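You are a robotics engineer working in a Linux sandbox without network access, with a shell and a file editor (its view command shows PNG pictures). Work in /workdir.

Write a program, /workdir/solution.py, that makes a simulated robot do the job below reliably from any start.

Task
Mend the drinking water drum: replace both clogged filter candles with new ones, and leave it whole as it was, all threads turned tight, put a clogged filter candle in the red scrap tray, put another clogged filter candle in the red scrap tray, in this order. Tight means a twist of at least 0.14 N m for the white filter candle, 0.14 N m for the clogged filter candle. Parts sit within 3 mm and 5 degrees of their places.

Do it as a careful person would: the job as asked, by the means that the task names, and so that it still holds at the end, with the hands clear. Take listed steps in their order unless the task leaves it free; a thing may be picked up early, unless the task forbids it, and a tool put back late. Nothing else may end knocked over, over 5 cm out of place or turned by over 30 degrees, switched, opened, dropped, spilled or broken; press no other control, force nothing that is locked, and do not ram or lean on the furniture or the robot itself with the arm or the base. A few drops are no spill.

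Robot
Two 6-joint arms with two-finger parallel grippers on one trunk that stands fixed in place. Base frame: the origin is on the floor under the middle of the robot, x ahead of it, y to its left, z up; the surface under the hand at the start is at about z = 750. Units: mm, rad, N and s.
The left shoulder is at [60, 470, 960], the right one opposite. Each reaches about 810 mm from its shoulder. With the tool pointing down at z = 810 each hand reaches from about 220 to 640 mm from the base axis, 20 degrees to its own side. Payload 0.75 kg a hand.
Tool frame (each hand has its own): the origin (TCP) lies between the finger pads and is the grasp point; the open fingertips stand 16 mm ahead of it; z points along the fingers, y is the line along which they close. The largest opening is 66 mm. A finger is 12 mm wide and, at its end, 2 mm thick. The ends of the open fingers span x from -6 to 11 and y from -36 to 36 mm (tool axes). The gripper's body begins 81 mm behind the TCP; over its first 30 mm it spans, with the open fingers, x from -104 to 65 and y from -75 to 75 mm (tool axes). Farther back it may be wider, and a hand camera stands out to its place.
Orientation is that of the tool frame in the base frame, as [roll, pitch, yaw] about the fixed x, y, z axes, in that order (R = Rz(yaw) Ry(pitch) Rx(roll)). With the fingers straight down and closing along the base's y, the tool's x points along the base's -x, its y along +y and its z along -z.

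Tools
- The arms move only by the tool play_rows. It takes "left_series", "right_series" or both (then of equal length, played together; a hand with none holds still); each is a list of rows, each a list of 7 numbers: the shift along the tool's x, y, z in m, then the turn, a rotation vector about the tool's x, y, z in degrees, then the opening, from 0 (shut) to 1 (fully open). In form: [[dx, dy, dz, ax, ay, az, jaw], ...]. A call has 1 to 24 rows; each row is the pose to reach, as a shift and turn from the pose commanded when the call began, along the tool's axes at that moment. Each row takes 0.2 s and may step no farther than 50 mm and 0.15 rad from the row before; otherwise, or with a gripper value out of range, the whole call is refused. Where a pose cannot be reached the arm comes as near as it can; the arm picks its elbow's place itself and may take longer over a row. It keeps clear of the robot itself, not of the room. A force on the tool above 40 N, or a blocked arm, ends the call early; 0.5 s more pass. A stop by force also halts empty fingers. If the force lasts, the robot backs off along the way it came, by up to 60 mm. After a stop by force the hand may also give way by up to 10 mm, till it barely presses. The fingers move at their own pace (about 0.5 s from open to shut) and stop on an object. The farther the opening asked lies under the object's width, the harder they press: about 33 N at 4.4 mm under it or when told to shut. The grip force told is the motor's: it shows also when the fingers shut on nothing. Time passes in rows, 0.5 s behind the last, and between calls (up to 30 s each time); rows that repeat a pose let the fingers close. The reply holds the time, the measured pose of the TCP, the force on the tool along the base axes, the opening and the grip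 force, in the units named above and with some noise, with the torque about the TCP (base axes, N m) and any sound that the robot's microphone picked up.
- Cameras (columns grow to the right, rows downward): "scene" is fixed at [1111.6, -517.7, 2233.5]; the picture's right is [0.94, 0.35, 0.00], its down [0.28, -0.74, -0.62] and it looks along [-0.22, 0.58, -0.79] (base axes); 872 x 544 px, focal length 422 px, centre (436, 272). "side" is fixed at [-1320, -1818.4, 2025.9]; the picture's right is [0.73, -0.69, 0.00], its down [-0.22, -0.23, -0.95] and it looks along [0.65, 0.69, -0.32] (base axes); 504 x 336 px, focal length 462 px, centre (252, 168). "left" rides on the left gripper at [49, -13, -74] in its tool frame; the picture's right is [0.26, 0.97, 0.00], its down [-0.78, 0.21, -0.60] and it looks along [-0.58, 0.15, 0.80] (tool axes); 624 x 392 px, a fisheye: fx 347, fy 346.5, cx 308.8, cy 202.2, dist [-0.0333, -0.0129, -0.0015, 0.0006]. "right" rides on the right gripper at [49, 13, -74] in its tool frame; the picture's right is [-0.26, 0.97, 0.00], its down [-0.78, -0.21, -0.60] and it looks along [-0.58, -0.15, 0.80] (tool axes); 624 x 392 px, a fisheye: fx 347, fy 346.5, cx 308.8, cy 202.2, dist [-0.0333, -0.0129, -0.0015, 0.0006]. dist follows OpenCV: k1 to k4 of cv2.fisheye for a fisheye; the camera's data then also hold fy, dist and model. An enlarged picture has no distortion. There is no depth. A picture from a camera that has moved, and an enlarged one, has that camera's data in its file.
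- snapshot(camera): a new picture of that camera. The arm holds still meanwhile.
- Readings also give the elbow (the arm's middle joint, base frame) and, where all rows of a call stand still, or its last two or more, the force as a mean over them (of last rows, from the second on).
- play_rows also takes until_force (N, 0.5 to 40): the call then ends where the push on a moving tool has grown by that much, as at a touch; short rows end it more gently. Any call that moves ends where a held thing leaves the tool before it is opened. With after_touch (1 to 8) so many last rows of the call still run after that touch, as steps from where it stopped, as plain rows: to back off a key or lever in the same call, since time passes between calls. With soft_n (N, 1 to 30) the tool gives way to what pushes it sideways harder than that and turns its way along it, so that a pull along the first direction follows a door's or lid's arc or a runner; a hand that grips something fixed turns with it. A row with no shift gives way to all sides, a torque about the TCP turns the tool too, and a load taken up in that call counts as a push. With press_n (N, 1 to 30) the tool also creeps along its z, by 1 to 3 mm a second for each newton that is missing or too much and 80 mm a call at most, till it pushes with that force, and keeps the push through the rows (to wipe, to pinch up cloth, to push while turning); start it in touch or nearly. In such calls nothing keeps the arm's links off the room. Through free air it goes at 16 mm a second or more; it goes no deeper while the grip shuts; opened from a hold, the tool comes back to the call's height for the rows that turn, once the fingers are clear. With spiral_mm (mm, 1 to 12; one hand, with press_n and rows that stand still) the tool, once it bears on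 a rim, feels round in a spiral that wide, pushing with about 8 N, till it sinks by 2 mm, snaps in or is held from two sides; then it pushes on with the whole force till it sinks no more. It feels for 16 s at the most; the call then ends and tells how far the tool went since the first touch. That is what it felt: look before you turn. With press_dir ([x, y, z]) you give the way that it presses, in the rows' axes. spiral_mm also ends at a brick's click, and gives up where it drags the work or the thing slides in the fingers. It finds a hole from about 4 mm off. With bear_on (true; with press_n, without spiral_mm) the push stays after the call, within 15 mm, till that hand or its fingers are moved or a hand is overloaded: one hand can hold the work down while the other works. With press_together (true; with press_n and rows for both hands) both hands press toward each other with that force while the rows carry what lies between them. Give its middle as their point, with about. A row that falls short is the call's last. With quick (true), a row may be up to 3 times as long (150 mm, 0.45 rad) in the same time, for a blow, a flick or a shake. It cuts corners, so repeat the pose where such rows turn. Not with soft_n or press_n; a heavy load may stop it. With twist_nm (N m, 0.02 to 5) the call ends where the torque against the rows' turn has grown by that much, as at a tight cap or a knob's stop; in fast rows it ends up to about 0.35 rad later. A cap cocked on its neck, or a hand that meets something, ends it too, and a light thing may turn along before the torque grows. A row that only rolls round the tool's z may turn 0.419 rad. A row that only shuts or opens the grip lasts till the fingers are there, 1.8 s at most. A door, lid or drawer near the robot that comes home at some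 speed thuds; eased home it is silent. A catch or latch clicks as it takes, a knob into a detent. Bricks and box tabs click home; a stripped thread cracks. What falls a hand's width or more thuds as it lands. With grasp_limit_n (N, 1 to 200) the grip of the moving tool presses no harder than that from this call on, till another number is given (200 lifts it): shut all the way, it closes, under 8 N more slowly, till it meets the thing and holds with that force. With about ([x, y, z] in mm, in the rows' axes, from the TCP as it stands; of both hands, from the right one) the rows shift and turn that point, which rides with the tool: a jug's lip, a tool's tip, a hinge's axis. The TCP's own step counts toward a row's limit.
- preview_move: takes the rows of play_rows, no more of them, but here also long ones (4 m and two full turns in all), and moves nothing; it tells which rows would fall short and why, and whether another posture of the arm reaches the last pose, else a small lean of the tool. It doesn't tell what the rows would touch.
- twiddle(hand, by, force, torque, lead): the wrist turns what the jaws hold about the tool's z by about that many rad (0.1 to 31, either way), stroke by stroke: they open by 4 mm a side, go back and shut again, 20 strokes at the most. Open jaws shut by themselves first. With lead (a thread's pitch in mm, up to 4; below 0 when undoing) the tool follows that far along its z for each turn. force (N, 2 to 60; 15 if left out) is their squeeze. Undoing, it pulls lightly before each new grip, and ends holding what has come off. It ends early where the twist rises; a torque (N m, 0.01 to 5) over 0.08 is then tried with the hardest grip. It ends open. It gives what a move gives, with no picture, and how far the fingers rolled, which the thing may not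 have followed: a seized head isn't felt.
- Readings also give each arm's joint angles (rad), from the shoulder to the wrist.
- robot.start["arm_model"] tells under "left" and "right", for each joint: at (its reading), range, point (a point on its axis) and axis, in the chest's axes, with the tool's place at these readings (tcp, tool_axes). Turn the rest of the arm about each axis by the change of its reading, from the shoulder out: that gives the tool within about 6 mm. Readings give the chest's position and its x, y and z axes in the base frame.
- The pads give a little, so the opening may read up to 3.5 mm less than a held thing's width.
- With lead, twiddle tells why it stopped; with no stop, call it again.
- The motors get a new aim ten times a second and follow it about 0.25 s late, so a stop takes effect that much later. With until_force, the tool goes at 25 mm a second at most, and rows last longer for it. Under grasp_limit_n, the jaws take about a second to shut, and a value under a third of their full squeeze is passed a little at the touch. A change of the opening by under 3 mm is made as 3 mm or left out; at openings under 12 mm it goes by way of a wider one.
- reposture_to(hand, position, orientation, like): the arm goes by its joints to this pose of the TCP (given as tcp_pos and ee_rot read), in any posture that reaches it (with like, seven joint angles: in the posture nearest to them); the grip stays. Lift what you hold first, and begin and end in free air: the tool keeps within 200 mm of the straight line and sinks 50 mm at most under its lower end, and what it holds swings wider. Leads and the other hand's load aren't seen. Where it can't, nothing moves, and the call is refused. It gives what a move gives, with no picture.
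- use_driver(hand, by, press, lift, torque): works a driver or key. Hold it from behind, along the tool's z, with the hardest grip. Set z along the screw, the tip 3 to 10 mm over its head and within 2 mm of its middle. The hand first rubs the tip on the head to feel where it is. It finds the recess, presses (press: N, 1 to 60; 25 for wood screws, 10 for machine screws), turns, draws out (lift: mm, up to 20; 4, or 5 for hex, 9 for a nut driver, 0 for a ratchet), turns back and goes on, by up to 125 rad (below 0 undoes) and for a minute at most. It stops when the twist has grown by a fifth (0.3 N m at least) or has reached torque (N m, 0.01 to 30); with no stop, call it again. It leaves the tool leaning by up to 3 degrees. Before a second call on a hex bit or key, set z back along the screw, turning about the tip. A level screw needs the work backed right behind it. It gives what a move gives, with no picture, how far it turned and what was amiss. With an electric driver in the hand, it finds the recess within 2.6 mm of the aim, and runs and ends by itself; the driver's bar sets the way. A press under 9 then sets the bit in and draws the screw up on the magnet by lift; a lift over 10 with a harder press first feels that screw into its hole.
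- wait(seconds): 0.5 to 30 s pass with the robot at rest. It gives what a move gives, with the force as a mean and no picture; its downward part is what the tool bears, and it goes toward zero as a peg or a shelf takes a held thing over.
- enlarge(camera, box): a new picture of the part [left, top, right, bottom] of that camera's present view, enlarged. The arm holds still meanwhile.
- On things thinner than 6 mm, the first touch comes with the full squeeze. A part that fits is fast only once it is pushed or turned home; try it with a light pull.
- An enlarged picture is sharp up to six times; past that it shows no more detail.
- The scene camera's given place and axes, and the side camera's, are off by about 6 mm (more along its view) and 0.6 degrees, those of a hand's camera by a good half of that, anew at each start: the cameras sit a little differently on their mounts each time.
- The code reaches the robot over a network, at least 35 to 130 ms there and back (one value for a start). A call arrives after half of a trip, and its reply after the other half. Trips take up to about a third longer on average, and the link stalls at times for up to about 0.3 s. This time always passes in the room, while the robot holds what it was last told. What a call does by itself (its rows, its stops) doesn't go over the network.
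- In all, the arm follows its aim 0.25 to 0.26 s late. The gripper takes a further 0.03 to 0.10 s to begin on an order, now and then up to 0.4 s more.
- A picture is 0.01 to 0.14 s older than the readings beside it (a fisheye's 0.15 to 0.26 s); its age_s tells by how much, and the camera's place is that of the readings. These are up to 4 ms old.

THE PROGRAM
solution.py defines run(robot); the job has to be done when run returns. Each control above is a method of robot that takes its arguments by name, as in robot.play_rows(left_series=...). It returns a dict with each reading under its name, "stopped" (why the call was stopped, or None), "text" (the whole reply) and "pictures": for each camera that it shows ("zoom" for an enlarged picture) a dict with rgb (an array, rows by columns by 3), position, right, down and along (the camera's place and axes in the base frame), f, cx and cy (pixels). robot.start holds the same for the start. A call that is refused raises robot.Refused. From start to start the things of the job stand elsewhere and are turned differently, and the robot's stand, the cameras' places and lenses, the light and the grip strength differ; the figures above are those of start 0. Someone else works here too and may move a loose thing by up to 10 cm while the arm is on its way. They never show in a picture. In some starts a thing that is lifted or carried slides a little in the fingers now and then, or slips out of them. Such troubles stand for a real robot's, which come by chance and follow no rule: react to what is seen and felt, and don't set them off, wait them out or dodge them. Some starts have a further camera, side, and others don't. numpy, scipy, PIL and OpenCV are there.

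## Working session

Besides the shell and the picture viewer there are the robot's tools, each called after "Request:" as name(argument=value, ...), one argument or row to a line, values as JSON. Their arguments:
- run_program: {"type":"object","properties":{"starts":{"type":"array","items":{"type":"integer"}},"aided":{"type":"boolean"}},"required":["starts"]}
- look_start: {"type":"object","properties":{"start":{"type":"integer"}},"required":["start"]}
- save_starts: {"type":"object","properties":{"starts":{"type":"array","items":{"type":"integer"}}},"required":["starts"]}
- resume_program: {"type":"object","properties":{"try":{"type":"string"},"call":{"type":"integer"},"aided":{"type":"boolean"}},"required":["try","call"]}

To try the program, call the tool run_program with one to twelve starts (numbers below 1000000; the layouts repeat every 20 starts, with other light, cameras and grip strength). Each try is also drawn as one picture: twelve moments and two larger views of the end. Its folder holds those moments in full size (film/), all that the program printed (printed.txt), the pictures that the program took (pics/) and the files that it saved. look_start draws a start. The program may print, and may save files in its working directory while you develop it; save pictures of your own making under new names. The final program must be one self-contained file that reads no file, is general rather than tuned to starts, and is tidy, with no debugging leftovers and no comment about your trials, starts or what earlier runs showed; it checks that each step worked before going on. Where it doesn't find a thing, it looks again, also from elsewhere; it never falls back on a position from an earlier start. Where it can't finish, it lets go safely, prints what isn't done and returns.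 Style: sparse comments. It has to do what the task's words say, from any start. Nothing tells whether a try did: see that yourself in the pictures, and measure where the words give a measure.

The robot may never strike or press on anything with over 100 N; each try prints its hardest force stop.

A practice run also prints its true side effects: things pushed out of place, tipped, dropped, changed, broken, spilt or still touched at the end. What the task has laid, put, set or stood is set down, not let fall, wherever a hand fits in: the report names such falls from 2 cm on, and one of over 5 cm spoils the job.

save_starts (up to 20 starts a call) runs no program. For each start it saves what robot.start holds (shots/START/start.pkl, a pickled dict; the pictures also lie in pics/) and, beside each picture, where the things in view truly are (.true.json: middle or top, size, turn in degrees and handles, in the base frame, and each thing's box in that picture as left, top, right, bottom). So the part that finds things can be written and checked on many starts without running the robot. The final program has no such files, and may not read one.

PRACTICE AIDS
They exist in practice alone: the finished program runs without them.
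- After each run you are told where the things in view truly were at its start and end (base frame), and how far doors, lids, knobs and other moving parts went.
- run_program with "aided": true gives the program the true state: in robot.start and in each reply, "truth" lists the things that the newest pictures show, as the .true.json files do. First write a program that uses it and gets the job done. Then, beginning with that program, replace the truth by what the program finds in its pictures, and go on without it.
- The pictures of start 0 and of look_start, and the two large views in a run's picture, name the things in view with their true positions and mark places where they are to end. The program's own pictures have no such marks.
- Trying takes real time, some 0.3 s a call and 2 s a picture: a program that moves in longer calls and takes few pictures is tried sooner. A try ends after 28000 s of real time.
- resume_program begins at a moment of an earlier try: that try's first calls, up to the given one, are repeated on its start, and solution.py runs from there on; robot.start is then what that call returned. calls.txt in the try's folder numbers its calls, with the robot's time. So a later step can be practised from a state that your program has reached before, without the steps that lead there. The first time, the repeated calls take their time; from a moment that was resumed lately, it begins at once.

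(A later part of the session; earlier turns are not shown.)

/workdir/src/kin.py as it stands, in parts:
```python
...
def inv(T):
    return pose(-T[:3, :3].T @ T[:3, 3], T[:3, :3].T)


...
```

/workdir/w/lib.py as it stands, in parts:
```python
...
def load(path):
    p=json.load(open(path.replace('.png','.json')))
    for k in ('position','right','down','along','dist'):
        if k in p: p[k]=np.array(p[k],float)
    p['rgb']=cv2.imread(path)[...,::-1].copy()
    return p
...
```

View /workdir/w/o.png

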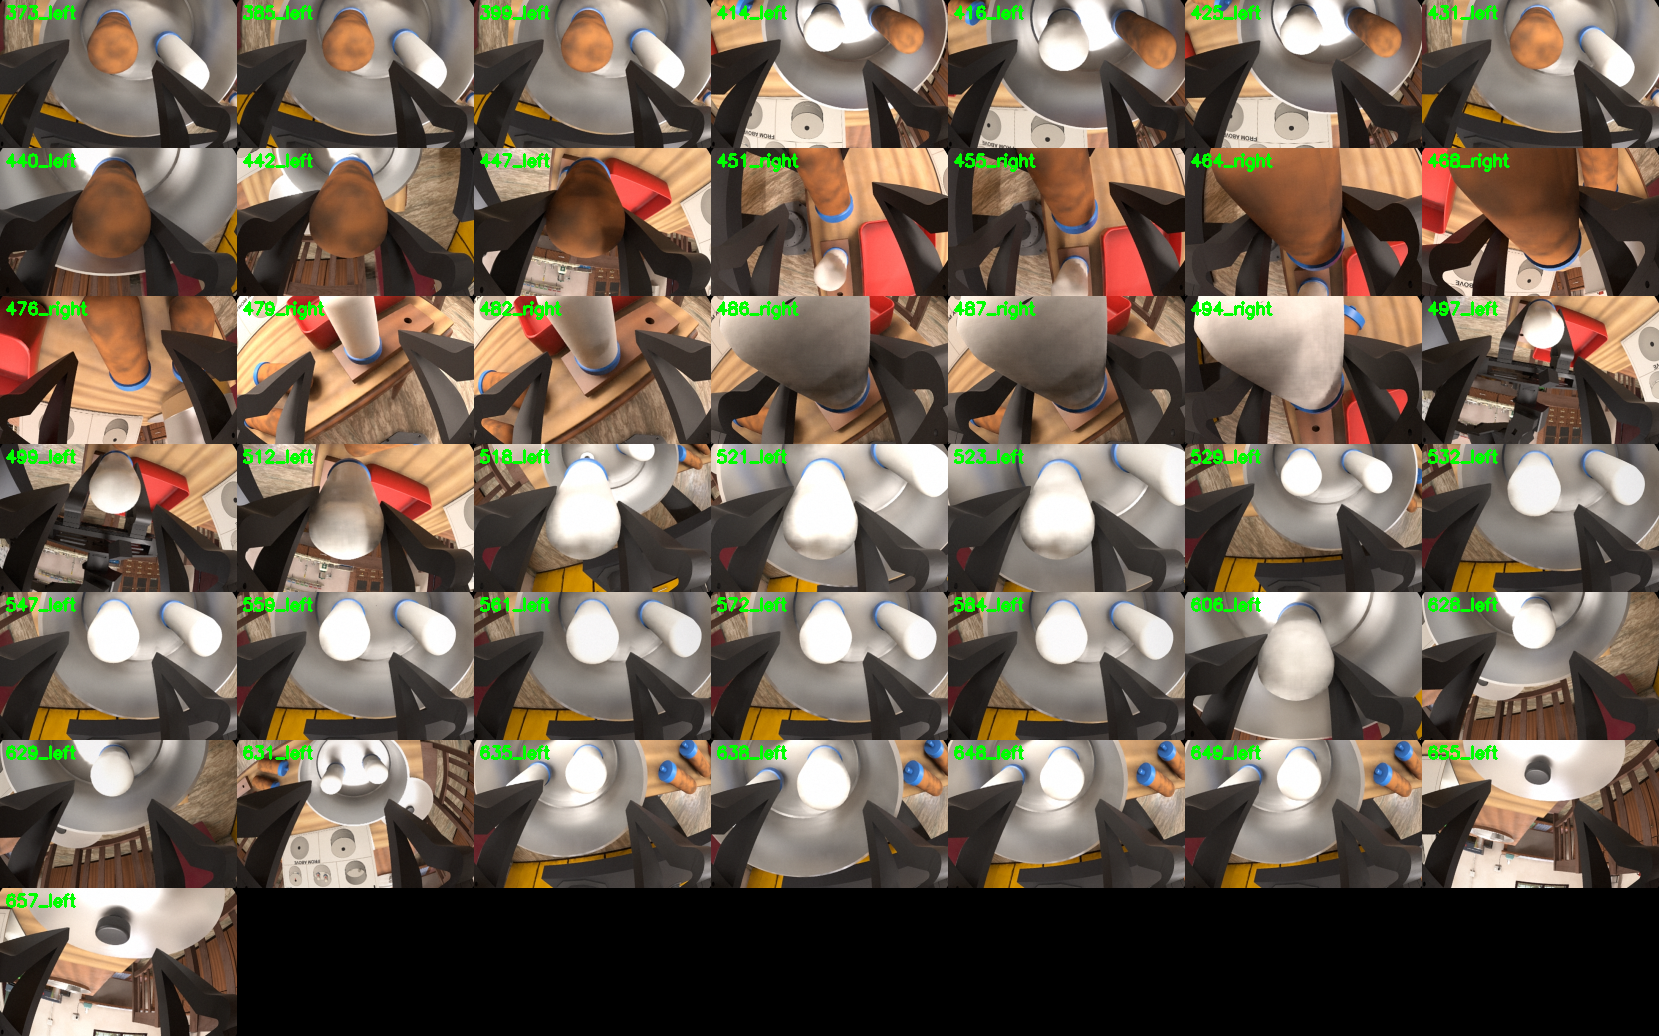

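```bash
cd /workdir && python3 - <<'EOF'
import json,glob,os,numpy as np
def yaw(j):
    R=np.c_[j['right'],j['down'],j['along']]
    C=np.c_[[0.26,0.97,0],[-0.78,0.21,-0.6],[-0.58,0.15,0.8]]
    T=R@np.linalg.inv(C); p=np.array(j['position'])-T@[49,-13,-74]
    return np.degrees(np.arctan2(T[1,0],T[0,0])), p, T[2,2]
for run in ('032_start139','033_start159','033_start156','033_start148'):
    print(run)
    fs=sorted(glob.glob(f'runs/{run}/pics/*.json'))
    fs=[f for f in fs if not f.endswith('.true.json')]
    names=[os.path.basename(f)[:-5] for f in fs]
    rights=[i for i,n in enumerate(names) if n.endswith('right')]
    # last right picture before the final block
    k=[i for i,nx in zip(rights,rights[1:]) if nx-i>1][-1]
    for f in fs[k+1:k+22]:
        a,p,c=yaw(json.load(open(f))); print('  ',os.path.basename(f)[:3],round(a),np.round(p),round(c,2),end=' |')
    print()
EOF
```

```text
032_start139
   460 100 [ 453.   82. 1007.] -0.85 |   463 98 [455.  75. 979.] -0.86 |   476 99 [456.  50. 944.] -0.85 |   480 161 [ 534.  403. 1046.] -1.0 |   482 160 [532. 396. 909.] -1.0 |   485 162 [534. 402. 911.] -1.0 |   489 161 [534. 399. 912.] -1.0 |   491 161 [534. 400. 895.] -1.0 |   500 -18 [534. 398. 943.] -1.0 |   512 -17 [535. 398. 938.] -1.0 |   527 -17 [531. 398. 935.] -1.0 |   541 -17 [531. 398. 937.] -1.0 |   565 77 [531. 397. 890.] -1.0 |   581 70 [530. 395. 959.] -1.0 |   582 70 [530. 395. 959.] -1.0 |   585 154 [ 482.  361. 1084.] -1.0 |   589 -169 [670. 524. 861.] -0.87 |   591 -171 [691. 530. 830.] -0.87 |   597 -171 [713. 524. 991.] -0.87 |   599 -169 [529. 350. 996.] -0.88 |   607 -169 [529. 354. 947.] -0.88 |
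033_start159
   497 98 [ 441.   89. 1005.] -0.85 |   499 98 [449.  76. 977.] -0.85 |   512 100 [453.  57. 934.] -0.86 |   518 -39 [ 532.  398. 1043.] -1.0 |   521 -37 [530. 399. 911.] -1.0 |   523 -36 [530. 399. 898.] -1.0 |   529 -17 [525. 405. 979.] -1.0 |   532 -19 [525. 402. 940.] -1.0 |   547 -16 [525. 403. 942.] -1.0 |   559 -17 [524. 402. 942.] -1.0 |   561 -18 [526. 411. 938.] -1.0 |   572 -16 [524. 407. 937.] -1.0 |   584 -16 [523. 407. 936.] -1.0 |   606 -108 [522. 410. 892.] -1.0 |   628 -124 [521. 411. 961.] -1.0 |   629 -124 [521. 411. 962.] -1.0 |   631 152 [ 473.  368. 1086.] -1.0 |   635 -28 [520. 309. 970.] -1.0 |   638 -30 [518. 312. 934.] -1.0 |   648 -28 [522. 312. 958.] -1.0 |   649 -28 [522. 312. 958.] -1.0 |
033_start156
   525 99 [448.  57. 955.] -0.66 |   528 99 [453.  40. 928.] -0.67 |   538 98 [457.   5. 897.] -0.66 |   541 155 [ 528.  340. 1043.] -1.0 |   546 154 [532. 343. 914.] -1.0 |   553 157 [530. 341. 914.] -1.0 |   555 155 [532. 342. 899.] -1.0 |   563 -24 [529. 340. 983.] -1.0 |   565 -26 [532. 341. 947.] -1.0 |   567 -24 [530. 344. 945.] -1.0 |   579 -24 [530. 340. 941.] -1.0 |   596 -24 [532. 342. 943.] -1.0 |   598 -26 [529. 336. 942.] -1.0 |   609 -25 [527. 338. 937.] -1.0 |   623 -25 [530. 338. 939.] -1.0 |   644 -112 [529. 341. 892.] -1.0 |   664 -120 [529. 345. 962.] -1.0 |   665 -120 [529. 345. 963.] -1.0 |   667 143 [ 474.  312. 1088.] -1.0 |   672 -177 [677. 490. 864.] -0.86 |   675 -175 [700. 484. 833.] -0.86 |
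033_start148
   467 101 [398. 113. 953.] -0.65 |   469 101 [402.  95. 934.] -0.64 |   478 101 [407.  64. 898.] -0.66 |   481 162 [ 467.  404. 1050.] -1.0 |   486 162 [467. 401. 916.] -1.0 |   488 164 [467. 406. 917.] -1.0 |   495 164 [466. 403. 917.] -1.0 |   497 163 [466. 403. 917.] -1.0 |   499 163 [467. 404. 902.] -1.0 |   508 -16 [464. 403. 945.] -1.0 |   519 -16 [465. 401. 942.] -1.0 |   531 -16 [463. 403. 938.] -1.0 |   542 -16 [464. 402. 939.] -1.0 |   564 80 [462. 402. 892.] -1.0 |   575 75 [461. 402. 964.] -1.0 |   576 75 [461. 402. 964.] -1.0 |   578 95 [ 435.  344. 1084.] -0.97 |   582 -169 [631. 522. 876.] -0.91 |   584 -171 [648. 521. 838.] -0.91 |   590 -173 [664. 519. 998.] -0.91 |   592 -172 [ 453.  356. 1002.] -0.92 |
```

```bash
cd /workdir && cmp solution.py runs/033_start159/solution.py && cmp solution.py runs/032_start136/solution.py && echo "solution.py is the tried version"
```

```text
solution.py is the tried version
```

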